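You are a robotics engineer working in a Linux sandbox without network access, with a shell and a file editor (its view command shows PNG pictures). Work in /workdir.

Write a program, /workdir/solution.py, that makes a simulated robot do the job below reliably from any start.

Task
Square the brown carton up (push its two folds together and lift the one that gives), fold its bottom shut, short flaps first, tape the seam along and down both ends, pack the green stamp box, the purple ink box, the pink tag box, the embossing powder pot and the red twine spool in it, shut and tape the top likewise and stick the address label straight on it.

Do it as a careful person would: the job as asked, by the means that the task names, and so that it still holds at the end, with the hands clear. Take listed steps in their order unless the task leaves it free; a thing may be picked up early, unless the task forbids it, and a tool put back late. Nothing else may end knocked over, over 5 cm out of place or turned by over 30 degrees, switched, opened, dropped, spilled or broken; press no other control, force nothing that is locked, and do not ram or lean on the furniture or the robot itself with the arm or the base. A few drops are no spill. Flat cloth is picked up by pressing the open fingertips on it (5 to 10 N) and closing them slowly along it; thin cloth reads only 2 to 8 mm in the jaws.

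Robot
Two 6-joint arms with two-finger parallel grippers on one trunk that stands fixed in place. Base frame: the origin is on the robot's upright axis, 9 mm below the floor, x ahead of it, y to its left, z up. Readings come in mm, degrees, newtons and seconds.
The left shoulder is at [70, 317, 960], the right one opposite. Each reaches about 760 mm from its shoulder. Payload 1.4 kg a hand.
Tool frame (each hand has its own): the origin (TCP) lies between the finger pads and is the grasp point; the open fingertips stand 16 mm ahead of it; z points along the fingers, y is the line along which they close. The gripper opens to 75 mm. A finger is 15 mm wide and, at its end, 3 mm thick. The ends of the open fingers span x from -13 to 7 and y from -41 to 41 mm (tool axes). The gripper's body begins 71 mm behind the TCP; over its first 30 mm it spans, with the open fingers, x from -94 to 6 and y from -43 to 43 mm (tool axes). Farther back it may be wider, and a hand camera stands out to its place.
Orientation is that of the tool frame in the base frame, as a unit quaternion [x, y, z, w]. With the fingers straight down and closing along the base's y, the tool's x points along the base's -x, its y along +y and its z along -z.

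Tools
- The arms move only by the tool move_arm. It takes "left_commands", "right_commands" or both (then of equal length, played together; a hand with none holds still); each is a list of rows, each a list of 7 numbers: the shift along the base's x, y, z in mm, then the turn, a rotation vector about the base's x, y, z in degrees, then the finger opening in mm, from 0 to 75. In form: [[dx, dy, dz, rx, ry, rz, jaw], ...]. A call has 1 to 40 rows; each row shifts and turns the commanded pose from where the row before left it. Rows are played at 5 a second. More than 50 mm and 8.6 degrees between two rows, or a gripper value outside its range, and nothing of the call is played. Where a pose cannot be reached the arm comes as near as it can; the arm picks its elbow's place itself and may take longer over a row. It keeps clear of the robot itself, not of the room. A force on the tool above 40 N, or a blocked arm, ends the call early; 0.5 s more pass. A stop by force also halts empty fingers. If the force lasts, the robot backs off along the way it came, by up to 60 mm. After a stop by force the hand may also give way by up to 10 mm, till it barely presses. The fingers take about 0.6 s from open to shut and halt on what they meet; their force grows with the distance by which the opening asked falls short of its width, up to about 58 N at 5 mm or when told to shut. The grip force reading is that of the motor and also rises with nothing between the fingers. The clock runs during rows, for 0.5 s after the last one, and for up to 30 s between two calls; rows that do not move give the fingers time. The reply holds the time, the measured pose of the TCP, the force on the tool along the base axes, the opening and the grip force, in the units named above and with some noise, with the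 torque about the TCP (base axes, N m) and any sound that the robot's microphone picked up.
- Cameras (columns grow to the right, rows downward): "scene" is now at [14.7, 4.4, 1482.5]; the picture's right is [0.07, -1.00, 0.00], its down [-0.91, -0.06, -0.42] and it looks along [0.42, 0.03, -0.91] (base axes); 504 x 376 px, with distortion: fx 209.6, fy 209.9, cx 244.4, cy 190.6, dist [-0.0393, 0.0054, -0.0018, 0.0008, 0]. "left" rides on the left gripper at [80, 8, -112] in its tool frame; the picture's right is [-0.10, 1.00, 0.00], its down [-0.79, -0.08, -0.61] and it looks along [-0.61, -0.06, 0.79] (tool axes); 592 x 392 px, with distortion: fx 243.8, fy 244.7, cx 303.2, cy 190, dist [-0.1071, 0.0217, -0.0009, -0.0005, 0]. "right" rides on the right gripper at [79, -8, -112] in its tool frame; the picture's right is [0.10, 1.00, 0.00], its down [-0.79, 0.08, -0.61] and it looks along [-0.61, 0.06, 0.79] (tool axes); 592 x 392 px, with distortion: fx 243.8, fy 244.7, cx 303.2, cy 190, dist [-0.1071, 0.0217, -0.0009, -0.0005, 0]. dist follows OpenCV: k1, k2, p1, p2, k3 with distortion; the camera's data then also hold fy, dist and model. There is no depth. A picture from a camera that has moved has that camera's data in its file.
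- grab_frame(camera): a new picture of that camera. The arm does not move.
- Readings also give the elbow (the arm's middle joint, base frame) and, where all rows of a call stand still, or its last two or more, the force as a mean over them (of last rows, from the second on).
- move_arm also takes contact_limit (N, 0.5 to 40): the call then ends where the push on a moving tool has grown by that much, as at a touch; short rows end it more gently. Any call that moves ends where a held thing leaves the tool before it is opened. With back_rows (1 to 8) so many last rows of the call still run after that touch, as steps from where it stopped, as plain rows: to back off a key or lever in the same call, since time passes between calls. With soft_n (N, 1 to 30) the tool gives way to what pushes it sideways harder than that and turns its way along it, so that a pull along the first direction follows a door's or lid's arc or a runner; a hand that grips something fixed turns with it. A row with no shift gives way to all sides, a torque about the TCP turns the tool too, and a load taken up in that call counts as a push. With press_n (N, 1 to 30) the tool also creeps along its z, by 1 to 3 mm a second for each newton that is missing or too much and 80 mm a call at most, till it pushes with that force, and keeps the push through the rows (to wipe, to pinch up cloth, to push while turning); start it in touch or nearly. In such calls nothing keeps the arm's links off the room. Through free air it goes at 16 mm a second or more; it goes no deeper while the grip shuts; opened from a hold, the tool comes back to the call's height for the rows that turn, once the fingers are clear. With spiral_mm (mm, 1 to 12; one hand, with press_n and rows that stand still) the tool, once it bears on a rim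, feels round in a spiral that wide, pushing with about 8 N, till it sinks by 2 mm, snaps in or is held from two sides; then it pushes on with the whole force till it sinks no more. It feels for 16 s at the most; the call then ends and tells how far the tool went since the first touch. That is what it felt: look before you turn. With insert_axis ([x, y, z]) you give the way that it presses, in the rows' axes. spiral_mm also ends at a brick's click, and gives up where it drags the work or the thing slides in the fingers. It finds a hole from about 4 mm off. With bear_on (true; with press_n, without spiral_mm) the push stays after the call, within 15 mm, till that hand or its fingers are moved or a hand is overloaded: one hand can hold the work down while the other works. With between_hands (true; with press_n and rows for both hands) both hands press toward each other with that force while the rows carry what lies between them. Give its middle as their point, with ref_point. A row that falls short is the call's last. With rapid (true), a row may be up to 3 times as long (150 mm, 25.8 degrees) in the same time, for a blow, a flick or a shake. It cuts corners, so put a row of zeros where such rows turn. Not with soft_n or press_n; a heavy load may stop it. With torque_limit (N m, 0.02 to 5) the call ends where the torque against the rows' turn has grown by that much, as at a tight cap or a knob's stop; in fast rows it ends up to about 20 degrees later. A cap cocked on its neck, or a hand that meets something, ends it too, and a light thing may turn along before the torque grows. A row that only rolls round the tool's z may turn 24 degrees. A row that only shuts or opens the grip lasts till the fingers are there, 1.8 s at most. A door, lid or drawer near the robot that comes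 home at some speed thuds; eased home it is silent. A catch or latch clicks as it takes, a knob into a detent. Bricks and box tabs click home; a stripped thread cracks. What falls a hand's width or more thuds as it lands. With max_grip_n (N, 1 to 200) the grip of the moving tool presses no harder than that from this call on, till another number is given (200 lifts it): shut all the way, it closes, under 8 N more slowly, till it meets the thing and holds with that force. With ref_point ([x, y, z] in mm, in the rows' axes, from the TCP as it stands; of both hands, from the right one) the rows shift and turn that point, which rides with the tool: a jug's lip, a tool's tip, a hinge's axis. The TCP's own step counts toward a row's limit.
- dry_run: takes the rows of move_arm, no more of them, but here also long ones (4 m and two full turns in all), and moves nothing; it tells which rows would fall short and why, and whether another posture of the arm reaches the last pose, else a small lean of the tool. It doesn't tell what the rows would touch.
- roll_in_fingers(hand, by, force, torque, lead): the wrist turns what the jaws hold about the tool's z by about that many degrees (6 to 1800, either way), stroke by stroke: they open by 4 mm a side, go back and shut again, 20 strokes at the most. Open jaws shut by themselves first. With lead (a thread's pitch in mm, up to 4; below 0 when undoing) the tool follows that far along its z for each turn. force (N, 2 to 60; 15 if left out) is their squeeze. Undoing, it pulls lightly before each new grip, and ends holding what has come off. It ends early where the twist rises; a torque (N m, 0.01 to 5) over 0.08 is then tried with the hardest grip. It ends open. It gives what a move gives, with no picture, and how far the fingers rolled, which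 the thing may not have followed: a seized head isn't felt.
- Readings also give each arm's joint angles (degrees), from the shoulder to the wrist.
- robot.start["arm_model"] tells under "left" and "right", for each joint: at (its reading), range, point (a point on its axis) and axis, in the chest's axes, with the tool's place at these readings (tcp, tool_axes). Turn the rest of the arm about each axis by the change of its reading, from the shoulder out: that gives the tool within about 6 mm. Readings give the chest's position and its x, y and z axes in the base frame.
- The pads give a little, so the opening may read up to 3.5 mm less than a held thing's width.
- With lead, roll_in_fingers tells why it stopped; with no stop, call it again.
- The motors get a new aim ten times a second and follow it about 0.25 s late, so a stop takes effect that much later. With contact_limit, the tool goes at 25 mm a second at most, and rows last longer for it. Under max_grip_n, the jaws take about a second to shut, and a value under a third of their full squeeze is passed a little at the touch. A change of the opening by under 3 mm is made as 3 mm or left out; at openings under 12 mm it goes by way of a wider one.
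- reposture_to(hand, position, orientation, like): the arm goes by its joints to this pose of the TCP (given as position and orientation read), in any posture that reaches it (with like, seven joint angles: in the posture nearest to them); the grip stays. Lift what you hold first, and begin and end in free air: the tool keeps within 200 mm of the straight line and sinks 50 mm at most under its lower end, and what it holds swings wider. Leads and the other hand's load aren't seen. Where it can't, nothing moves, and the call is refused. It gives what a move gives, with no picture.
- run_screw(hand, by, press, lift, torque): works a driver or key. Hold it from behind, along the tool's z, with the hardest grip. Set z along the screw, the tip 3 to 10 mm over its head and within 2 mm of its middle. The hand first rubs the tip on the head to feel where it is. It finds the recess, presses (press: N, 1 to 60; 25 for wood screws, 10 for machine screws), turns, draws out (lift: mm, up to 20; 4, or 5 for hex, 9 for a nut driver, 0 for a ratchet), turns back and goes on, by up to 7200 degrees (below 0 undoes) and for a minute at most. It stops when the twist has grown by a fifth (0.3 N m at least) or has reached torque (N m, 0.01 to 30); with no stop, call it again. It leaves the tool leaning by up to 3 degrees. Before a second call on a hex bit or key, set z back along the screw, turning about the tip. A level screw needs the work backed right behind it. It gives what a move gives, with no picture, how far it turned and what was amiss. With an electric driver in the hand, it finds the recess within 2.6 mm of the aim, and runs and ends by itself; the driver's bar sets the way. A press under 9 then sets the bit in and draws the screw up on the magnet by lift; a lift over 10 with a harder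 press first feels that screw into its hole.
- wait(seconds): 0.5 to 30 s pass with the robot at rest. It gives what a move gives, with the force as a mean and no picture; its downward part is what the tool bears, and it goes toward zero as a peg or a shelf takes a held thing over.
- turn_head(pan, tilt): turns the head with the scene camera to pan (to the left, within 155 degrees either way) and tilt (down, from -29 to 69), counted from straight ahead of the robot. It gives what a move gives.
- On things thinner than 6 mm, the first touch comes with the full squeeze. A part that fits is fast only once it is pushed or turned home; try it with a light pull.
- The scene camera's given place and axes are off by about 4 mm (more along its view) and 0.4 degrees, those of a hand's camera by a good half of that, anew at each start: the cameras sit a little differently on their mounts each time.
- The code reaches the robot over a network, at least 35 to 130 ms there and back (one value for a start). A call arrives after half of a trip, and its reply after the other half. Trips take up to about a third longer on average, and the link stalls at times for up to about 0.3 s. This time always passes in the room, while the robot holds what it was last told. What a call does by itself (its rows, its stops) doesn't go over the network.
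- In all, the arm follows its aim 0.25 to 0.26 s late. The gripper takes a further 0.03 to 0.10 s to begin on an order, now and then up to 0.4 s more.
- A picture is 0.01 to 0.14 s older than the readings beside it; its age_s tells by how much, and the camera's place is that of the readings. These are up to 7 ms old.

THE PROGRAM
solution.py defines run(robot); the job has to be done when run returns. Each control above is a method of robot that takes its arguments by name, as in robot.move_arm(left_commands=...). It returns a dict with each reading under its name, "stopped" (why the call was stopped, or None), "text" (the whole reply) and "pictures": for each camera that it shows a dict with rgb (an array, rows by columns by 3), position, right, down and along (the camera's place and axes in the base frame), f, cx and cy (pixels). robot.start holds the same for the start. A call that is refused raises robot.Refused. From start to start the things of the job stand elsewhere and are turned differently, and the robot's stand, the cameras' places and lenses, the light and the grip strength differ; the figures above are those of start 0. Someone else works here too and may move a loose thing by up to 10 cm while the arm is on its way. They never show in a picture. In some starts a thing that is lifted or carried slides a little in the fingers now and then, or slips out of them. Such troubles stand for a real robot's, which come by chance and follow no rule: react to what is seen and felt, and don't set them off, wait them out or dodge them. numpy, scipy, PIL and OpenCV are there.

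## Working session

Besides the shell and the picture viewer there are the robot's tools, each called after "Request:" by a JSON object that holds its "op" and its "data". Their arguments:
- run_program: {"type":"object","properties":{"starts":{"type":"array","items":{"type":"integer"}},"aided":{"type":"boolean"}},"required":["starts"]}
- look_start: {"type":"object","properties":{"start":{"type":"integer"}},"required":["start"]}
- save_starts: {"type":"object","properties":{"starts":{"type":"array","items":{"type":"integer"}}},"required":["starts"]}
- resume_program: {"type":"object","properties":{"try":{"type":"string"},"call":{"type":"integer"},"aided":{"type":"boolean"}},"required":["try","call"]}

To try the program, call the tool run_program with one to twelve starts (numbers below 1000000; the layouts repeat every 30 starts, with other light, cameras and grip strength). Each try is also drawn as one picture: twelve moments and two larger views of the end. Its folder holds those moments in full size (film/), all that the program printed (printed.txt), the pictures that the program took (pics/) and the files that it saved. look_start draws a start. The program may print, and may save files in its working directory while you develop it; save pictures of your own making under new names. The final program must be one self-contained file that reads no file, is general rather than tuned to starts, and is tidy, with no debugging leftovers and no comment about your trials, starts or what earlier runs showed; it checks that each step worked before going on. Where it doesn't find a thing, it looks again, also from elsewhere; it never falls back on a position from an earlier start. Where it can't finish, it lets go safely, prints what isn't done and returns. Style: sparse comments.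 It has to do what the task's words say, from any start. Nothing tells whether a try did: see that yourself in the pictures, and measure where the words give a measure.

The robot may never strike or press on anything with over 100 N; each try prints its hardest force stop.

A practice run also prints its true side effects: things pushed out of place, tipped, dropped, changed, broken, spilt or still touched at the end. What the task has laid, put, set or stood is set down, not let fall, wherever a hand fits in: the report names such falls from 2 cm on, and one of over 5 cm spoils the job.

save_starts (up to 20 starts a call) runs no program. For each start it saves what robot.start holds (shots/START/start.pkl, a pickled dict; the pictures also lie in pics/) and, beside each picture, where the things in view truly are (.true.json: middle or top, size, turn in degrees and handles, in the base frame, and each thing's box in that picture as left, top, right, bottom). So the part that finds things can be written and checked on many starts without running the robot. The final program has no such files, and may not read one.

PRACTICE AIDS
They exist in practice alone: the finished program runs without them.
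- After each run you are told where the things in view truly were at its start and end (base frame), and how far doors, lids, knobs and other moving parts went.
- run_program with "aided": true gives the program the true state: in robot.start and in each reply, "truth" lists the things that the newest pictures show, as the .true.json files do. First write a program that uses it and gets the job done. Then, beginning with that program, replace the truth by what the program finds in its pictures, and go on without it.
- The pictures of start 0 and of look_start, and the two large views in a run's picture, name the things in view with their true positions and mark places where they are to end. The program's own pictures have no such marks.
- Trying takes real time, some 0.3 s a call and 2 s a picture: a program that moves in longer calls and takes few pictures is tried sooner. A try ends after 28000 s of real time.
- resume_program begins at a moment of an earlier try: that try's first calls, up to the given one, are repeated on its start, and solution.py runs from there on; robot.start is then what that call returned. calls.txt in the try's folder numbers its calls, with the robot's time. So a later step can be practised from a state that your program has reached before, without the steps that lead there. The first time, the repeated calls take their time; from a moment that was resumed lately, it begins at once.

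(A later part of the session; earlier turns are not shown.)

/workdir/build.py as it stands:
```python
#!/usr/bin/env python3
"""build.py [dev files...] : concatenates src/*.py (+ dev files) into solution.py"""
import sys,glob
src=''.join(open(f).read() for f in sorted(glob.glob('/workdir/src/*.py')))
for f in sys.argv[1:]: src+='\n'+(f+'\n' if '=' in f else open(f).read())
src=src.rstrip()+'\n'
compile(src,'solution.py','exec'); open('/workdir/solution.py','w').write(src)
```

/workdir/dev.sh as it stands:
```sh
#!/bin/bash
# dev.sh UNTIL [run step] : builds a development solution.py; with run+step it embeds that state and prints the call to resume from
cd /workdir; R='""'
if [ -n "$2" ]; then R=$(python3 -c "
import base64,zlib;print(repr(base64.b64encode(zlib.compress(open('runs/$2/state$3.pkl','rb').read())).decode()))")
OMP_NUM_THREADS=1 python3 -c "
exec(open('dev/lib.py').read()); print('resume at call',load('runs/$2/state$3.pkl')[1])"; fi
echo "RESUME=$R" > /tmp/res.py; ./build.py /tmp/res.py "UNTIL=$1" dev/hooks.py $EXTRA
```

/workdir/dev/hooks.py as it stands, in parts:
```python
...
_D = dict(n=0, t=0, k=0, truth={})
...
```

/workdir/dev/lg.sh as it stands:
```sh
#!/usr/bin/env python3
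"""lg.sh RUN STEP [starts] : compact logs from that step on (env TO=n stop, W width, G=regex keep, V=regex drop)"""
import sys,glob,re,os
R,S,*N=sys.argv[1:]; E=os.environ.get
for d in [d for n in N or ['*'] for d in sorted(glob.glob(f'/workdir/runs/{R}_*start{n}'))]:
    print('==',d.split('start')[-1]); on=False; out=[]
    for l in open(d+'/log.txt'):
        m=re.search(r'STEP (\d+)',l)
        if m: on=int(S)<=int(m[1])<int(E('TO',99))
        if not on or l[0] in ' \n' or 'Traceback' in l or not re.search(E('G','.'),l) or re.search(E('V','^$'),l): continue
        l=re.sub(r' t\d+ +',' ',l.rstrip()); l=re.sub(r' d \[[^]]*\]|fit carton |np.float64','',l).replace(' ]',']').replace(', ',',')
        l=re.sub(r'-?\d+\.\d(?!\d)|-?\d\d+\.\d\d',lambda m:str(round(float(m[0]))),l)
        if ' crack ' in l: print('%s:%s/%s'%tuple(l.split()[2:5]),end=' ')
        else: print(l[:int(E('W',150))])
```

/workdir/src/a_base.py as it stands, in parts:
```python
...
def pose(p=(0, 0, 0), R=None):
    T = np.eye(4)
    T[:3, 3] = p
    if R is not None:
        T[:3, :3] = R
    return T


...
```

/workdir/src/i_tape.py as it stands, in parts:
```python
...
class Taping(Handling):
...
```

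```bash
cd /workdir && cat src/z_job.py && cat final.py && ls dev
```

```text
class Job(Labelling):
    def steps(self):
        return [("look at the bench", partial(self.insist, self.survey)),
                ("square the carton up", self.square),
                ("stand it bottom up", partial(self.insist, self.stand_up)),
                ("fold its bottom shut", self.fold_flaps),
                ("tape its bottom", self.tape),
                ("turn it over", self.turn_over),
                ("pack the goods", self.pack),
                ("fold its top shut", self.fold_flaps),
                ("tape its top", self.tape),
                ("stick the label on", self.stick_label)]

    def let_go(self):
        """Puts back what the hands hold and takes them away."""
        def put_label():
            T = self.feeder.frame @ self.laying(*LAYING[-1])
            self.reach({right: shifted(T, 100 * Z)})
            self.go(right, T, speed=6)
            right.release()
            self.go(right, T, shifted(T, -50 * self.feeder.frame[:3, 0]), jaw=15, speed=6)

        left, right = self.arms
        actions = [lambda: self.both(lambda arm: [arm.pose, shifted(arm.pose, 50 * Z)], speed=10)]
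        actions += [partial(self.put, self.origin)] if left.thing else []
        actions += [self.put_gun if right.thing is self.gun else put_label] if right.thing else []
        for action in actions + [self.park]:
            try:
                action()
            except Failed as trouble:
                print(f"While letting go: {trouble}.")


def run(robot):
    job = Job(robot)
    steps = job.steps()
    for i, (_, step) in enumerate(steps):
        try:
            step()
        except Exception as trouble:
            job.let_go()
            print(f"Stopped because {trouble}. Not done: {'; '.join(words for words, _ in steps[i:])}.")
            return
    print("The carton is packed, taped and labelled.")
#!/usr/bin/env python3
"""final.py : builds the tidy solution.py (no logging) and lints it a little"""
import glob,re,ast,collections,builtins,symtable
src=''.join(open(f).read() for f in sorted(glob.glob('/workdir/src/*.py')))
src=re.sub(r'(?m)^ +log\(.*\n','',src).rstrip()+'\n'
assert not re.search(r'(?<![.\w])(log|snap|_true)\(',src)
tree=ast.parse(src); open('/workdir/solution.py','w').write(src)
words=collections.Counter(re.findall(r'\w+',src))
for n in ast.walk(tree):
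    if isinstance(n,(ast.FunctionDef,ast.ClassDef)) and words[n.name]<2: print('unused',n.name)
    if isinstance(n,ast.Name) and isinstance(n.ctx,ast.Store) and words[n.id]<2: print('unused',n.id)
    if isinstance(n,ast.Attribute) and isinstance(n.ctx,ast.Store) and not any(isinstance(m,ast.Attribute) and m.attr==n.attr and isinstance(m.ctx,ast.Load) for m in ast.walk(tree)): print('unread attr',n.attr)
    if isinstance(n,ast.FunctionDef):
        names=[m for m in ast.walk(n) if isinstance(m,ast.Name)]
        read={m.id for m in names if isinstance(m.ctx,ast.Load)}
        for v in ({m.id for m in names}|{a.arg for a in n.args.args})-read-{'_','self'}: print('unread',n.name,v)
top=symtable.symtable(src,'s','exec'); known={s.get_name() for s in top.get_symbols() if s.is_assigned() or s.is_imported()}|set(dir(builtins))
def walk(t):
    for s in t.get_symbols():
        if s.is_global() and s.get_name() not in known: print('undefined',t.get_name(),s.get_name())
    for c in t.get_children(): walk(c)
walk(top)
print(src.count('\n'),'lines; longest',max(map(len,src.splitlines())))
cache
cal1.py
col.py
collect.py
ed.py
fake.py
fake_patch.py
fk.sh
fric.py
hooks.py
lg.sh
lib.py
places.py
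plan.py
poses.py
probe.py
refit.py
sc.py
survey20.py
t1.py
t10.py
t11.py
t12.py
t13.py
t14.py
t2.py
t3.py
t30.py
t31.py
t32.py
t33.py
t34.py
t4.py
t40.py
t41.py
t42.py
t43.py
t44.py
t45.py
t5.py
t50.py
t51.py
t52.py
t53.py
t54.py
t6.py
t60.py
t61.py
t62.py
t63.py
t64.py
t65.py
t7.py
t70.py
t71.py
t72.py
t8.py
t9.py
wrap.py
x1.py
x2.py
x3.py
x4.py
x5.py
x6.py
x7.py
x8.py
x9.py
```

```bash
cd /workdir && cat dev/hooks.py && cat dev/x8.py && cat src/g_bench.py
```

```text
# ---- dev hooks (never in the final program)
import pickle, base64, zlib, io, time, traceback
np.set_printoptions(precision=1, suppress=True, linewidth=220)
_D = dict(n=0, t=0, k=0, truth={})
def log(*a):
    s = " ".join(" ".join(str(x).split()) if isinstance(x, np.ndarray) else '%.2f' % x if isinstance(x, float) else str(x) for x in a).replace('[ ', '[').replace('. ', ' ').replace('.]', ']')
    with open("log.txt", "a") as f: f.write('%d t%.0f %s\n' % (_D['n'], _D['t'], s))
class _Spy:
    def __init__(s, r): s.r = r; s.start = r.start; s.Refused = r.Refused
    def __getattr__(s, name):
        def f(**kw):
            r = getattr(s.r, name)(**kw); _D['n'] += 1; _D['t'] = r.get('time_s', _D['t'])
            for t in r.get('truth') or []: _D['truth'][t['name']] = dict(t, n=_D['n'])
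            odd = {k: r[k] for k in r if k not in ('text', 'time_s', 'chest position', 'chest axes', 'head pan, tilt', 'truth', 'pictures', 'taken', 'stops so far', 'hardest press of base, trunk or arm so far') and r[k] is not None and not k.endswith(('_position', '_orientation', '_ft_force', '_wrist_torque', '_width', '_grasp_force', '_joint angles', '_elbow', "tool's z of", 'mean force'))}
            for h in 'left','right':
                if name!='grab_frame' and norm(vec(*r.get(h+'_ft_force',(0,0,0))))>28: log('  FORCE',h,r[h+'_ft_force'],r[h+'_joint angles'])
            if odd: log('  !!', odd)
            return r
        return f
def _strip(v):
    w = object.__new__(View); w.__dict__ = {k: x for k, x in v.__dict__.items() if k not in ('bot', 'arm', 'colours', 'clear')}; return w
class _P(pickle.Pickler):
    def persistent_id(s, o):
        if isinstance(o, _Spy): return '_robot'
        if (isinstance(o, type) or type(o) is type(log)) and globals().get(o.__name__) is o and o.__module__ == log.__module__: return o.__name__
class _U(pickle.Unpickler):
    def persistent_load(s, name): return globals().get(name)
def dump(o, fn):
    with open(fn, 'wb') as f: _P(f).dump(o)
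def _overlay(v, solids, size=400):
    c = np.vstack([s.corners for s in solids]); p = (c.min(0) + c.max(0)) / 2; r = max(norm(c - p).max(), 60)
    u = v.project(p); s = size / 2.2 / (r * v.K[0, 0] / norm(p - v.eye)); M = np.array([[s, 0, size / 2 - s * u[0]], [0, s, size / 2 - s * u[1]]])
    im = cv2.warpAffine(np.ascontiguousarray(v.rgb[..., ::-1]), M, (size, size), flags=cv2.INTER_CUBIC); o = Outline(v, solids, 4)
    for u, i, s in zip(v.project(o.points) @ M[:, :2].T + M[:, 2], o.inner, o.support() if len(o.points) else []):
        cv2.circle(im, tuple((u * 16).astype(int)), 10, (255, 255, 0) if i else (0, 255, 0) if s > .3 else (0, 0, 255), -1, cv2.LINE_AA, 4)
    return im
def snap(views, solids): cv2.imwrite('g%03d.jpg' % _D['n'], np.hstack([_overlay(v, solids) for v in views[:3]])); dump((solids, [_strip(v) for v in views]), 'g%03d.pkl' % _D['n'])
def _true(name):
    T = {k: t for k, t in _D['truth'].items() if t['n'] > _D['n'] - 3}
    if name == 'carton':
        t = T.get('brown carton inside')
        return (str(t['top']) + ' %d ' % t['yaw'] if t else '') + ' '.join('%s=%d' % (''.join(w[0] for w in n.split()[2:]).upper()[:2], t['now']) for n, t in sorted(T.items()) if 'now' in t and abs(t['now']) > 1.5 and 'back wall' not in n and 'right wall' not in n and not (abs(t['now'] - 90) < 1.1 and ('left' in n or 'right' in n)))
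    return [(t.get('handles', [t['centre']])[0], t['yaw']) for k, t in T.items() if name in k] or ''
def _watch(cls):
    old = cls.fit
    def fit(self, views, *a, **kw):
        before = self.values.copy(); ok = old(self, views, *a, **kw)
        if type(self).fit is fit:
            log('  fit', self.name, 'ok' if ok else 'NO', float(self.score), self.values, 'd', (self.values - before)[:4], _true(self.name))
            fn = 'f%03d_%s' % (_D['n'], self.name.split()[0])
            cv2.imwrite(fn + '.jpg', np.hstack([_overlay(v, self.solids) for v in views[:3]]))
            dump((self, before, [_strip(v) for v in views[:3]], a, kw), fn + '.pkl')
        return ok
    cls.fit = fit
def run(robot):
    for cls in (Thing, Carton): _watch(cls)
    globals()['_robot'] = spy = _Spy(robot)
    if RESUME:
        job, _D['n'], first = _U(io.BytesIO(zlib.decompress(base64.b64decode(RESUME)))).load()
    else: job, first = Job(spy), 0
    _cal = calibrate
    def cal(bot, views):
        r = _cal(bot, views); dump([_strip(v) for v in views], 'survey.pkl'); log('  cal', bot.left.offset, bot.right.offset); return r
    globals()['calibrate'] = cal
    try:
        for i, (words, step) in enumerate(job.steps() + [('end', lambda: None)]):
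            if i < first: continue
            dump((job, _D['n'], i), 'state%d.pkl' % i)
            if i > UNTIL: break
            log('STEP', i, words); step()
        print('reached', i, _D['n'], _D['t'])
    except Exception as e:
        log('FAILED', traceback.format_exc(-3)); print('FAILED', i, _D['n'], repr(e))
_grip = Bot.grip
def grip(self, arm, jaw, **kw):
    f = self.feeder.frame
    log('   before', apply(inv(f), arm.tip), to_rotvec((inv(f) @ arm.pose)[:3,:3]), _true('label'))
    L = self.left
    tip = apply(f, (-60, 200, 60))
    try:
        self.reach({L: tip_at(tip, level(L, heading(f) - 90, 0))}, 75)
    except Failed as e: log(e)
    log('  left', apply(inv(f), L.tip))
    self.look()
    for j in (20, 12, 6, 0):
        r = _grip(self, arm, j, **kw)
        rep = self.call('wait', seconds=0.5)
        log('   after', j, apply(inv(f), arm.tip), r, rep['right_ft_force'], _true('label'))
        self.look(L, arm)
    1/0
Bot.grip = grip
# ---------------------------------------------------------------- the bench

PARKED = 0, -12, 75, 80, 55, 60
SURVEY = [(0, -5, 130, 45, 55, -70), (0, 35, 80, 70, 50, -100), (20, -10, 135, -5, 15, -95),
          (20, 0, 80, 60, 20, -90), (15, 35, 45, 70, -20, -65), (40, 0, 110, 35, -45, -100),
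          (20, 35, 95, 15, -30, -95), (45, 15, 140, -25, -50, -55), (20, 10, 95, 50, 0, 0),
          (0, -20, 115, 65, 0, 0), (0, 25, 50, 80, 40, 20), (35, 10, 60, 75, -10, 40),
          (25, 45, 60, 65, -25, 65), (30, -5, 140, -5, -15, 90), (15, 35, 100, -10, 25, 55),
          (5, 5, 145, -30, 40, 80), (10, 30, 80, 25, 50, 100), (5, -10, 120, 35, 55, 90)]
ROBOT_BODY = [Solid(np.eye(4), (0, 0, 800), (304, 820, 150)), Solid(np.eye(4), (-20, 0, 1200), (130, 130, 800))]
FREE_DEPTH = 435


def table_edge(views, z, solids):
    """A frame on the table's front edge, with x pointing into the table; the edges of these solids don't count."""
    lines = grid(np.arange(170, 440, 4), np.arange(-25, 25.1, 0.5))
    (s, c), along, score = sincos(lines[:, 1:]), np.arange(-280, 420, 20), 0
    bands = [np.stack([lines[:, :1] + depth * c - along * s, depth * s + along * c, 0 * along * c + z], -1)
             for depth in (-5, 5, 16)]
    for view in views:
        image = np.float32(np.where(view.clear, view.colours.light - view.colours.strength, np.nan))
        outside, inside, farther = (lookup(image, view.project(band)) for band in bands)
        bare = np.min([solid.entry(view.eye, bands[1]) for solid in solids]
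                      + [ROBOT_BODY[0].entry(view.eye, bands[0] - 6 * X)], 0) > 1
        score += np.nan_to_num(bare * np.clip(inside - outside - abs(inside - farther), 0, 0.25)).mean(1)
    x, yaw = lines[score.argmax()]
    return frame(x, 0, z, yaw)


class Bench(Bot):
    """The robot with what it knows of the table and the things on it."""

    def __init__(self, robot):
        super().__init__(robot)
        self.things, self.goods, self.table = [], [], 740
        self.fixed, self.top = ROBOT_BODY, Solid(np.eye(4), (700, 0, self.table - 20), (1000, 2000, 200))

    @property
    def carton(self):
        return self.things[0]

    def look(self, *cameras):
        names = [getattr(camera, "name", camera) for camera in cameras or ("scene", *self.arms)]
        return [View(self, name, self.call("grab_frame", camera=name)["pictures"][name]) for name in names]

    def obstacles(self, *ignored):
        ignored += self.left.thing, self.right.thing
        return self.fixed + [solid for thing in self.things if thing not in ignored for solid in thing.bulk]

    def reach(self, goals, jaw=None):
        if not self.travel(goals, self.fixed + [self.top], self.obstacles()[len(self.fixed):], jaw):
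            self.move({arm: [shifted(arm.goal, 40 * Z)] for arm in goals}, 10)
            if not self.travel(goals, self.fixed + [self.top], self.obstacles()[len(self.fixed):], jaw, 0.4):
                raise Failed("the arm was stopped on its way")

    def reach_both(self, goal_of, jaw=0):
        self.reach({arm: goal_of(arm) for arm in self.arms}, jaw)

    def park(self, *arms):
        self.reach({arm: arm.kin.fk(arm.mirrored(PARKED)) for arm in arms or self.arms})

    def overlook(self, place):
        """A picture of a place from the nearer free hand, high above it."""
        arm = min((arm for arm in self.arms if not arm.thing), key=lambda arm: norm(arm.kin.base - place))
        out = rot(Z, arm.bearing(place)) @ X
        tip = vec(*(arm.kin.base + np.clip((place - arm.kin.base) @ out - 130, 230, 420) * out)[:2], self.table + 280)
        self.reach({arm: tip_at(tip, axes(place - 60 * out - tip, -out))}, 0)
        views = self.look(arm)
        self.park(arm)
        return views

    def search(self, *guesses):
        """The guess that fits best with the arms out of the way; failing that, the cameras look from elsewhere."""
        self.both(lambda arm: [shifted(arm.goal, 70 * Z)], speed=20)
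        self.park()
        small = guesses[0] in self.goods
        for pan in 0, 25, -25:
            views = self.overlook(guesses[0].values[:3] + 4 * pan * Y) if pan or small else []
            if not small:
                self.call("turn_head", pan=pan, tilt=55)
                views += self.look()
                self.call("turn_head", pan=0, tilt=55)
            found = [guess for guess in guesses if guess.fit_anyhow(views, (110 if small else 200) + 5 * abs(pan))]
            if found:
                return max(found, key=lambda guess: guess.score)
        raise Failed(f"the {guesses[0].name} is not to be seen")

    def find(self, thing, *cameras, **options):
        if not thing.fit(self.look(*cameras), **options):
            self.search(thing)
            thing.fit(self.look(*cameras), **options)

    def approach(self, thing, hover, *cameras, jaw=0):
        """Brings the hands near a thing, and follows it if it turns out to lie elsewhere."""
        if thing.lost:
            self.search(thing)
        for _ in range(4):
            before = thing.frame
            self.reach(hover(), jaw)
            if not thing.fit(self.look(*cameras)):
                self.search(thing)
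                self.reach(hover(), jaw)
            if norm((thing.frame - before)[:2, 3]) < 12 and norm(turn_between(before, thing.frame)) < 6:
                return
        raise Failed(f"the {thing.name} does not stay in place")

    def gauge(self, arm, *cameras, droop=2):
        """Measures how the held thing lies in the fingers; gives how well it is seen there."""
        def lie(slip):
            return T @ pose(slip[:3], from_rotvec(slip[3:])) @ inv(arm.grasp)

        def shape(slip):
            return arm.thing.parts(lie(slip))

        views, T, fits = self.look(*cameras), arm.pose, {}
        for turn in sorted(range(-49, 50, 7), key=abs):
            slip = refine(views, shape, vec(0, 0, 0, 0, turn, 0), vec(5, 1, 5, droop, 5, 2), 7)
            fits[agreement(views, shape(slip)) - 0.005 * min(abs(slip[4]), 10)] = slip
            if len(fits) > 2 and max(fits) > 0.44:
                break
        log("  gauge", max(fits), fits[max(fits)]); snap(views, shape(fits[max(fits)]))
        if max(fits) > 0.33:
            arm.hold_as(inv(lie(fits[max(fits)])) @ T)
        return max(fits)

    def insist(self, action, *arguments):
        for last in False, False, False, True:
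            try:
                return action(*arguments)
            except Failed as trouble:
                log("  TROUBLE", trouble)
                if last:
                    raise

    def depth(self, points):
        return apply(inv(self.edge), points[..., :3])[..., 0]

    def survey(self):
        self.call("turn_head", pan=0, tilt=55)
        views = []
        for posture in SURVEY:
            self.reach_both(lambda arm: arm.kin.fk(arm.mirrored(posture)))
            views += self.look(*self.arms)
        self.park()
        views += self.look()
        calibrate(self, views)
        for arm in self.arms:
            arm.goal = arm.pose
            arm.track = arm.kin.solve(arm.goal)[0]
        self.take_stock(views)

    def take_stock(self, views):
        def best_for(thing, count):
            corners = np.vstack([solid.corners for solid in thing.solids])
            worth = {v: v.sees(corners) @ ((v.eye - corners)[:, 2] / norm(v.eye - corners) ** 2) for v in views}
            return sorted(views, key=worth.get, reverse=True)[:count]

        def discover(thing, first, reach):
            if not thing.fit(first, reach, 180) and not thing.fit(best_for(thing, 6), reach + 80, 180):
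                self.search(thing)
            self.things.append(thing)
            return thing

        def measure(thing):
            thing.values = refine(best_for(thing, 8), thing.shape, thing.values, thing.spread + (0, 0, 8, 0), 5)

        scene, self.things = [view for view in views if not view.arm], []
        self.flat = flat = discover(Thing("carton", flat_shape, (460, 80, self.table, -90), 14), scene, 300)
        flat.skew = 88
        measure(flat)
        if slit_darkness(best_for(flat, 8), flat.frame, 30) > slit_darkness(best_for(flat, 8), flat.frame, -30):
            flat.values[3] += 180
        measure(flat)
        x, y, self.table = flat.values[:3]
        self.gun = discover(tape_gun((x - 80, y - 300, self.table + 29, 0)), scene, 220)
        self.feeder = discover(Thing("label feeder", feeder_shape, (x + 40, y - 460, self.table + 76, 0), 10),
                               scene, 220)
        self.tray = discover(Thing("tray", tray_shape, (x, y + 350, self.table, 0), 12), scene, 240)
        for thing in self.gun, self.feeder:
            measure(thing)
        self.fence(table_edge(scene + best_for(flat, 3), self.table, flat.solids + self.tray.solids))
        self.goods = goods(self.tray.values + (0, 0, 6, 0))
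        for thing in self.goods:
            discover(thing, scene + best_for(self.tray, 3), 150)

    def fence(self, edge):
        """Keeps the arms off the table, its far part and whatever lies beyond the label feeder."""
        self.edge, side = edge, apply(inv(edge), self.feeder.values[:3])[1] - 160
        self.top = Solid(edge, (500, 0, -100), (1000, 3000, 200))
        self.fixed = ROBOT_BODY + [Solid(edge @ pose(FREE_DEPTH * X, rot(Y, 12)), (100, 0, 150), (200, 3000, 400)),
                                   Solid(edge, (0, side - 100, 0), (3000, 200, 3000))]
```

```bash
cd /workdir && cat > dev/x10.py <<'EOF'
_tack = Taping.tack
def tack(self, F, start):
    _D['k'] += 1
    return _tack(self, F @ pose(45 * Y) if _D['k'] == 1 else F, start)
Taping.tack = tack
EOF
EXTRA=dev/x10.py ./dev.sh 8 088_start156 8; dev/lg.sh 088 8 156 | head -40
```

```text
resume at call 423
== 156
423 STEP 8 tape its top
423 place 0.21 [0 0 0 0]
425 ok 0.66 [450 78 732 95 0 86 46 93 44] BT=44 FT=44 LT=86 RT=86
428 clamp [0 115 -2] [4 -107 0]
430 ok 0.68 [451 84 731 48 0 86 44 92 45] BT=44 FT=44 LT=86 RT=86
432 ok 0.75 [452 84 731 48 0 86 44 91 45] BT=44 FT=44 LT=86 RT=86
435 clamp [2 81 -2] [0 -76 -4]
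437 ok 0.61 [452 84 731 32 0 86 43 90 45] BT=44 FT=44 LT=86 RT=86
440 fit tape gun ok 0.60 [448 -125 759 2] [([446,-127,761],2)]
447 gauge 0.66 [0 -2 1 1 0 1]
450 ok 0.79 [453 84 731 33 1 85 42 88 45] BT=44 FT=44 LT=86 RT=86
452 gauge 0.50 [0 0 -1 -1 0 0]
453 holder [-74 -35 6]
456 !! {'heard': 'rip,rip'}
456 tack [67 -4 9] rip,ripsnaprip,rip
458 !! {'heard': 'rip,rip,rip'}
458 end [-100 -2 10]
461 ok 0.57 [450 85 731 32 0 89 89 89 89] BB=90 BT=90 FT=90
462 gauge 0.60 [2 0 0 0 0 0]
465 !! {'heard': 'rip,rip,rip,snap,rip'}
465 wall (-58,30,7) [-124 -3 -62] [110 3 -32] rip,rip,rip,snap,rip
466 !! {'heard': 'snap'}
466 wall (-58,56,0) [-129 0 -58] [113 3 -32] rip,rip,rip,snap,ripsnap
470 ok 0.65 [446 84 729 33 0 89 85 89 91] BB=90 BT=90 FT=90
471 taped [1] [59 58 62 67 70 72 71]
471 taped [1] [70 70 68 66 67 67 65 65 64 63 63 64 62 63 65 65 65 66]
471 taped [1] [59 58 62 67 70 72 71]
471 laying 0 [443 -131 759] [0 0 1] 0
474 gauge 0.66 [-3 0 -1 2 -1 0]
482 ok 0.60 [445 84 731 33 0 89 85 89 91] BT=90 FT=90
485 clamp [-3 85 -2] [12 -75 -1]
487 ok 0.65 [458 80 731 -42 1 89 85 89 91] BT=90 FT=90
489 ok 0.62 [458 80 731 -42 1 89 86 89 91] BT=90 FT=90
492 clamp [-2 115 -3] [7 -107 -2]
494 ok 0.68 [456 83 731 -133 0 89 85 89 90] BT=90 FT=90
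496 ok 0.74 [456 82 731 -132 0 89 85 89 89] BT=90 FT=90
499 clamp [3 82 -3] [1 -76 -1]
501 ok 0.60 [451 85 731 -146 0 89 85 89 89] BT=90 FT=90
504 fit tape gun ok 0.59 [448 -128 759 2] [([446,-131,761],2)]
```

Request:
{"op": "resume_program", "data": {"try": "088_start156", "call": 423, "aided": true}}

```text
start 156: the program ran to its end; ended at 1412 s after 223 calls; force stops 0; side effects: tape gun on the floor; picture: runs/092_start156/film.png
truly, at the start (base frame, mm): green stamp box middle [484.0, 424.0, 753.0], turned -162.0 degrees; brown carton inside top [472.0, 220.0, 810.0], turned -86.0 degrees; purple ink box middle [457.0, 507.0, 751.0], turned -162.0 degrees; pink tag box middle [428.0, 593.0, 749.0], turned -162.0 degrees; embossing powder pot middle [393.0, 438.0, 757.0], turned -162.0 degrees; red twine spool middle [363.0, 528.0, 758.0], turned -162.0 degrees; address label middle [579.0, -264.0, 807.0], turned -85.0 degrees; brown carton back bottom flap middle [438.0, 67.0, 743.0], turned to 0.0 degrees (shut 90.0, open 0.0); brown carton right bottom flap middle [444.0, 38.0, 736.0], turned to -0.0 degrees (shut 90.0, open 0.0); brown carton back wall middle [527.0, 74.0, 743.0], turned to 178.0 degrees (shut 90.0, open 0.0); brown carton front bottom flap middle [428.0, 217.0, 734.0], turned to 0.0 degrees (shut 90.0, open 0.0); brown carton left bottom flap middle [430.0, 247.0, 740.0], turned to 0.0 degrees (shut 90.0, open 0.0); order goods board middle [421.0, 500.0, 737.0], turned -162.0 degrees; red tape gun middle [535.0, -114.0, 761.0], turned 1.0 degrees; brown carton left wall middle [514.0, 253.0, 740.0], turned to 2.0 degrees (shut 90.0, open 0.0); brown carton back top flap middle [615.0, 80.0, 743.0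], turned to 0.0 degrees (shut 90.0, open 0.0)
truly, at the end (base frame, mm): brown carton middle [490.0, 0.0, 784.0], turned -158.0 degrees; address label middle [579.0, -264.0, 807.0], turned -85.0 degrees
truly, parts that move: brown carton back bottom flap turns from 90 (shut) to 0 (open) degrees: 0 at the start, -1.5 to 90.5 on the way, 90 at the end; brown carton right bottom flap turns from 90 (shut) to 0 (open) degrees: -0 at the start, -0 to 97.2 on the way, 89.7 at the end; brown carton back wall turns from 90 (shut) to 0 (open) degrees: 178 at the start, 45 to 178 on the way, 90.3 at the end; brown carton front bottom flap turns from 90 (shut) to 0 (open) degrees: 0 at the start, -1.3 to 90.3 on the way, 89.9 at the end; brown carton left bottom flap turns from 90 (shut) to 0 (open) degrees: 0 at the start, 0 to 97.2 on the way, 89.7 at the end; brown carton left wall turns from 90 (shut) to 0 (open) degrees: 2 at the start, 2 to 135 on the way, 89.7 at the end; brown carton back top flap turns from 90 (shut) to 0 (open) degrees: 0 at the start, -0.9 to 90.7 on the way, 90.2 at the end; brown carton left top flap turns from 90 (shut) to 0 (open) degrees: 0 at the start, -94.5 to 95.5 on the way, 89.9 at the end
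FAILED 8 646 Failed('the tape gun is not to be seen')
```

```bash
cd /workdir && dev/lg.sh 092 8 156 | cut -c1-170 | head -150
```

```text
== 156
423 STEP 8 tape its top
423 place 0.21 [0 0 0 0]
425 ok 0.66 [450 78 732 96 -0 86 46 93 44] [454,76,740] 95 BT=44 FT=44 LT=86 RT=86
428 clamp [-1 115 -4] [4 -107 -1]
430 ok 0.68 [452 85 732 47 0 86 44 92 45] [455,82,740] 48 BT=44 FT=44 LT=86 RT=86
432 ok 0.75 [452 85 731 47 0 86 44 91 45] [455,82,740] 48 BB=90 BT=44 FB=90 FT=44 LT=86 RT=86
435 clamp [2 82 -2] [0 -76 -4]
437 ok 0.61 [451 85 731 33 0 86 43 90 45] [454,82,740] 33 BB=90 BT=44 FB=90 FT=44 LT=86 RT=86
440 fit tape gun ok 0.60 [448 -125 759 2] [([446,-127,761],2)]
447 gauge 0.66 [-1 -1 0 1 0 0]
450 ok 0.79 [453 84 731 33 0 85 42 88 44] [454,82,740] 33 BB=90 BT=44 FT=44 LT=86 RT=86
452 gauge 0.50 [0 0 0 -1 0 0]
453 holder [-75 -35 6]
454 !! {'the left forearm leant on something,up to 4 N': ''}
455 !! {'the left forearm leant on something,up to 6 N': ''}
456 !! {'right hand out of reach,approached as far as the arm can': 'row 5 (row 5: the arm would meet the other arm; short by 3 mm and 1 degrees)','th
456 tack [93 -8 6]
457 !! {'the left forearm leant on something,up to 9 N': ''}
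458 !! {'the left forearm leant on something,up to 10 N': ''}
459 !! {'the left forearm leant on something,up to 14 N': ''}
460 !! {'right hand out of reach,approached as far as the arm can': 'row 4 (row 4: the arm would meet the other arm; short by 13 mm and 2 degrees)','t
460 tack [82 5 9]
461 !! {'the left forearm leant on something,up to 17 N': ''}
462 !! {'the left forearm leant on something,up to 15 N': ''}
463 !! {'the left forearm leant on something,up to 11 N': ''}
464 !! {'right hand out of reach,approached as far as the arm can': 'row 8 (row 8: the arm would meet the other arm; short by 20 mm and 5 degrees)','t
464 tack [79 22 10]
465 !! {'the left forearm leant on something,up to 8 N': ''}
466 laying 0 [443 -131 759] [0 0 1] 0
469 gauge 0.64 [-2 0 0 1 0 1]
475 TROUBLE the tape does not take on the seam
478 fit tape gun ok 0.57 [431 -114 759 -6] [([430,-117,761],-6)]
481 fit tape gun ok 0.49 [432 -113 759 -7] [([430,-117,761],-6)]
488 gauge 0.60 [-3 -1 1 1 -0 1]
491 ok 0.77 [451 85 730 31 1 85 45 87 49] BT=52 FT=49 LT=87 RT=87
493 gauge 0.51 [0 0 -3 -1 0 -1]
494 holder [-73 -32 4]
497 !! {'heard': 'rip'}
497 tack [76 -2 7] rip
499 !! {'heard': 'rip,rip,rip,rip'}
499 end [-96 13 8]
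501 !! {'heard': 'snap'}
502 ok 0.73 [443 85 732 30 -1 89 89 89 89] BT=90 FT=90
503 gauge 0.53 [2 0 1 -1 0 -1]
506 !! {'heard': 'rip,rip,rip,snap,rip'}
506 wall (-58,30,7) [-124 -10 -55] [105 4 -38] rip,rip,rip,snap,rip
507 !! {'heard': 'snap,rip,snap'}
507 wall (-58,56,0) [-128 -7 -54] [109 4 -32] rip,rip,rip,snap,ripsnap,rip,snap
511 ok 0.60 [453 89 729 33 0 89 85 89 92] BT=90 FB=90 FT=90
512 taped [1] [58 56 62 67 71 72 72]
512 taped [1] [69 66 67 66 68 66 64 64 64 63 62 62 62 62 62 64 65 64]
512 taped [1] [58 56 62 67 71 72 72]
512 laying 0 [431 -114 759] [0 0 -6] 0
515 gauge 0.48 [-2 0 1 2 -1 2]
523 ok 0.58 [451 89 731 32 -0 89 85 89 92] BT=90 FB=90 FT=90
526 clamp [-4 79 -2] [-5 -84 -11]
528 ok 0.66 [461 69 731 -38 0 89 86 89 91] BT=90 FB=90 FT=90
530 ok 0.63 [461 69 731 -38 1 89 86 89 90] BT=90 FB=90 FT=90
533 clamp [-2 108 -3] [-11 -116 -10]
535 ok 0.64 [452 77 731 -134 -1 89 86 89 90] BT=90 FB=90 FT=90
536 !! {'heard': 'thud'}
537 ok 0.78 [451 77 731 -133 -1 89 86 89 89] BT=90 FB=90 FT=90
540 clamp [0 85 -2] [-19 -70 -28]
542 ok 0.72 [452 90 731 -150 0 89 86 89 88] BT=90 FB=89 FT=90
545 fit tape gun NO 0.03 [431 -114 759 -6]
552 fit tape gun NO 0.05 [431 -114 759 -6]
552 fit tape gun NO 0.03 [431 -114 759 -6]
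552 fit tape gun NO 0.04 [431 -114 759 -6]
552 fit tape gun NO 0.05 [431 -114 759 -6]
560 fit tape gun NO 0.01 [431 -114 759 -6]
560 fit tape gun NO 0.01 [431 -114 759 -6]
560 fit tape gun NO 0.01 [431 -114 759 -6]
560 fit tape gun NO 0.02 [431 -114 759 -6]
568 fit tape gun NO 0.02 [431 -114 759 -6]
568 fit tape gun NO 0.01 [431 -114 759 -6]
568 fit tape gun NO 0.01 [431 -114 759 -6]
568 fit tape gun NO 0.03 [431 -114 759 -6]
568 TROUBLE the tape gun is not to be seen
571 fit tape gun NO 0.04 [431 -114 759 -6]
578 fit tape gun NO 0.04 [431 -114 759 -6]
578 fit tape gun NO 0.03 [431 -114 759 -6]
578 fit tape gun NO 0.04 [431 -114 759 -6]
578 fit tape gun NO 0.04 [431 -114 759 -6]
586 fit tape gun NO 0.01 [431 -114 759 -6]
586 fit tape gun NO 0.01 [431 -114 759 -6]
586 fit tape gun NO 0.01 [431 -114 759 -6]
586 fit tape gun NO 0.02 [431 -114 759 -6]
594 fit tape gun NO 0.02 [431 -114 759 -6]
594 fit tape gun NO 0.01 [431 -114 759 -6]
594 fit tape gun NO 0.01 [431 -114 759 -6]
594 fit tape gun NO 0.03 [431 -114 759 -6]
594 TROUBLE the tape gun is not to be seen
597 fit tape gun NO 0.03 [431 -114 759 -6]
604 fit tape gun NO 0.04 [431 -114 759 -6]
604 fit tape gun NO 0.03 [431 -114 759 -6]
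604 fit tape gun NO 0.04 [431 -114 759 -6]
604 fit tape gun NO 0.04 [431 -114 759 -6]
612 fit tape gun NO 0.01 [431 -114 759 -6]
612 fit tape gun NO 0.01 [431 -114 759 -6]
612 fit tape gun NO 0.01 [431 -114 759 -6]
612 fit tape gun NO 0.02 [431 -114 759 -6]
620 fit tape gun NO 0.02 [431 -114 759 -6]
620 fit tape gun NO 0.01 [431 -114 759 -6]
620 fit tape gun NO 0.01 [431 -114 759 -6]
620 fit tape gun NO 0.03 [431 -114 759 -6]
620 TROUBLE the tape gun is not to be seen
623 fit tape gun NO 0.03 [431 -114 759 -6]
630 fit tape gun NO 0.05 [431 -114 759 -6]
630 fit tape gun NO 0.03 [431 -114 759 -6]
630 fit tape gun NO 0.04 [431 -114 759 -6]
630 fit tape gun NO 0.04 [431 -114 759 -6]
638 fit tape gun NO 0.01 [431 -114 759 -6]
638 fit tape gun NO 0.01 [431 -114 759 -6]
638 fit tape gun NO 0.01 [431 -114 759 -6]
638 fit tape gun NO 0.02 [431 -114 759 -6]
646 fit tape gun NO 0.02 [431 -114 759 -6]
646 fit tape gun NO 0.01 [431 -114 759 -6]
646 fit tape gun NO 0.01 [431 -114 759 -6]
646 fit tape gun NO 0.03 [431 -114 759 -6]
646 TROUBLE the tape gun is not to be seen
<run_path>.Failed: the tape gun is not to be seen
```

View /workdir/runs/092_start156/film.png

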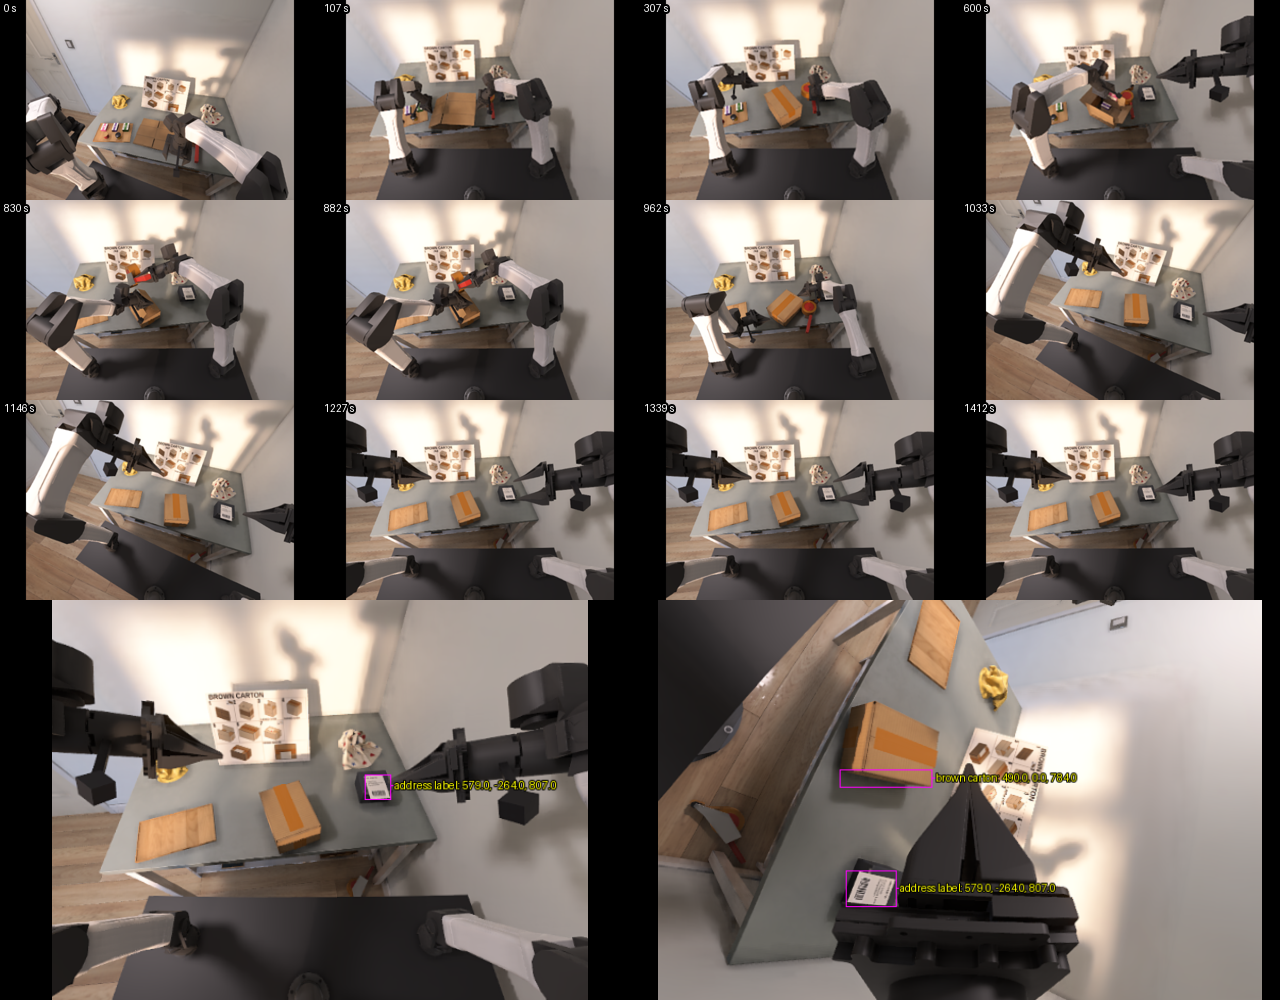

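```bash
cd /workdir && sed -n 510,546p runs/092_start156/calls.txt | cut -c1-200; ls runs/092_start156/pics | tr '\n' ' ' | cut -c1-3000; cat dev/sc.py
```

```text
510 927.8 s grab_frame
511 927.9 s grab_frame
512 929.0 s grab_frame
513 931.7 s move_arm
514 931.7 s grab_frame
515 931.8 s grab_frame
516 933.5 s move_arm
517 935.0 s move_arm
518 935.8 s move_arm
519 937.0 s move_arm
520 937.7 s move_arm
521 939.3 s move_arm
522 943.4 s move_arm
523 943.4 s grab_frame
524 945.2 s move_arm
525 947.1 s move_arm
526 952.5 s move_arm
527 955.2 s move_arm
528 955.3 s grab_frame
529 962.4 s move_arm
530 962.5 s grab_frame
531 964.1 s move_arm
532 966.1 s move_arm
533 973.1 s move_arm
534 975.6 s move_arm
535 975.7 s grab_frame
536 980.5 s move_arm
537 980.5 s grab_frame
538 982.2 s move_arm
539 984.2 s move_arm
540 989.6 s move_arm
541 992.4 s move_arm
542 992.4 s grab_frame
543 997.0 s move_arm
544 997.0 s grab_frame
545 997.1 s grab_frame
546 999.0 s move_arm
468_right.json 468_right.png 470_scene.json 470_scene.png 475_scene.json 475_scene.png 477_scene.json 477_scene.png 482_scene.json 482_scene.png 484_scene.json 484_scene.png 485_right.json 485_right.png 491_scene.json 491_scene.png 492_right.json 492_right.png 494_scene.json 494_scene.png 495_left.json 495_left.png 496_scene.json 496_scene.png 497_right.json 497_right.png 513_scene.json 513_scene.png 514_right.json 514_right.png 522_scene.json 522_scene.png 523_right.json 523_right.png 525_scene.json 525_scene.png 526_right.json 526_right.png 532_scene.json 532_scene.png 533_right.json 533_right.png 535_scene.json 535_scene.png 536_left.json 536_left.png 537_scene.json 537_scene.png 538_right.json 538_right.png 547_scene.json 547_scene.png 548_scene.json 548_scene.png 555_scene.json 555_scene.png 556_left.json 556_left.png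 557_scene.json 557_scene.png 559_scene.json 559_scene.png 560_right.json 560_right.png 568_scene.json 568_scene.png 573_scene.json 573_scene.png 575_scene.json 575_scene.png 580_scene.json 580_scene.png 582_scene.json 582_scene.png 587_scene.json 587_scene.png 589_scene.json 589_scene.png 590_right.json 590_right.png 594_scene.json 594_scene.png 595_left.json 595_left.png 596_right.json 596_right.png 599_right.json 599_right.png 602_scene.json 602_scene.png 603_left.json 603_left.png 604_right.json 604_right.png 607_right.json 607_right.png 610_scene.json 610_scene.png 611_left.json 611_left.png 612_right.json 612_right.png 615_scene.json 615_scene.png 616_right.json 616_right.png 620_scene.json 620_scene.png 621_left.json 621_left.png 622_right.json 622_right.png 625_right.json 625_right.png 628_scene.json 628_scene.png 629_left.json 629_left.png 630_right.json 630_right.png 633_right.json 633_right.png 636_scene.json 636_scene.png 637_left.json 637_left.png 638_right.json 638_right.png 641_scene.json 641_scene.png 642_right.json 642_right.png 646_scene.json 646_scene.png 647_left.json 647_left.png 648_right.json 648_right.png 651_right.json 651_right.png 654_scene.json 654_scene.png 655_left.json 655_left.png 656_right.json 656_right.png 659_right.json 659_right.png 662_scene.json 662_scene.png 663_left.json 663_left.png 664_right.json 664_right.png 667_scene.json 667_scene.png 668_right.json 668_right.png 672_scene.json 672_scene.png 673_left.json 673_left.png 674_right.json 674_right.png 677_right.json 677_right.png 680_scene.json 680_scene.png 681_left.json 681_left.png 682_right.json 682_right.png 685_right.json 685_right.png 688_scene.json 688_scene.png 689_left.json 689_left.png 690_right.json 690_right.png 
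#!/usr/bin/env python3
"""sc.py RUNDIR FIRST [COUNT] : montage of the scene pictures from that number on"""
import sys,glob,cv2,numpy as np
d,first=sys.argv[1],int(sys.argv[2]); n=int(sys.argv[3]) if len(sys.argv)>3 else 12
fs=[f for f in sorted(glob.glob(f'/workdir/runs/{d}/pics/*_scene.png')) if int(f.split('/')[-1].split('_')[0])>=first][:n]
ims=[]
for f in fs:
    im=cv2.resize(cv2.imread(f)[60:320,90:420],None,fx=1.1,fy=1.1,interpolation=cv2.INTER_CUBIC); cv2.putText(im,f.split('/')[-1][:3],(4,16),0,.55,(0,255,255),2); ims.append(im)
ims+=[0*ims[0]]*(-len(ims)%4)
cv2.imwrite(sys.argv[4] if len(sys.argv)>4 else '/workdir/v/m.png',np.vstack([np.hstack(ims[i:i+4]) for i in range(0,len(ims),4)]))
```

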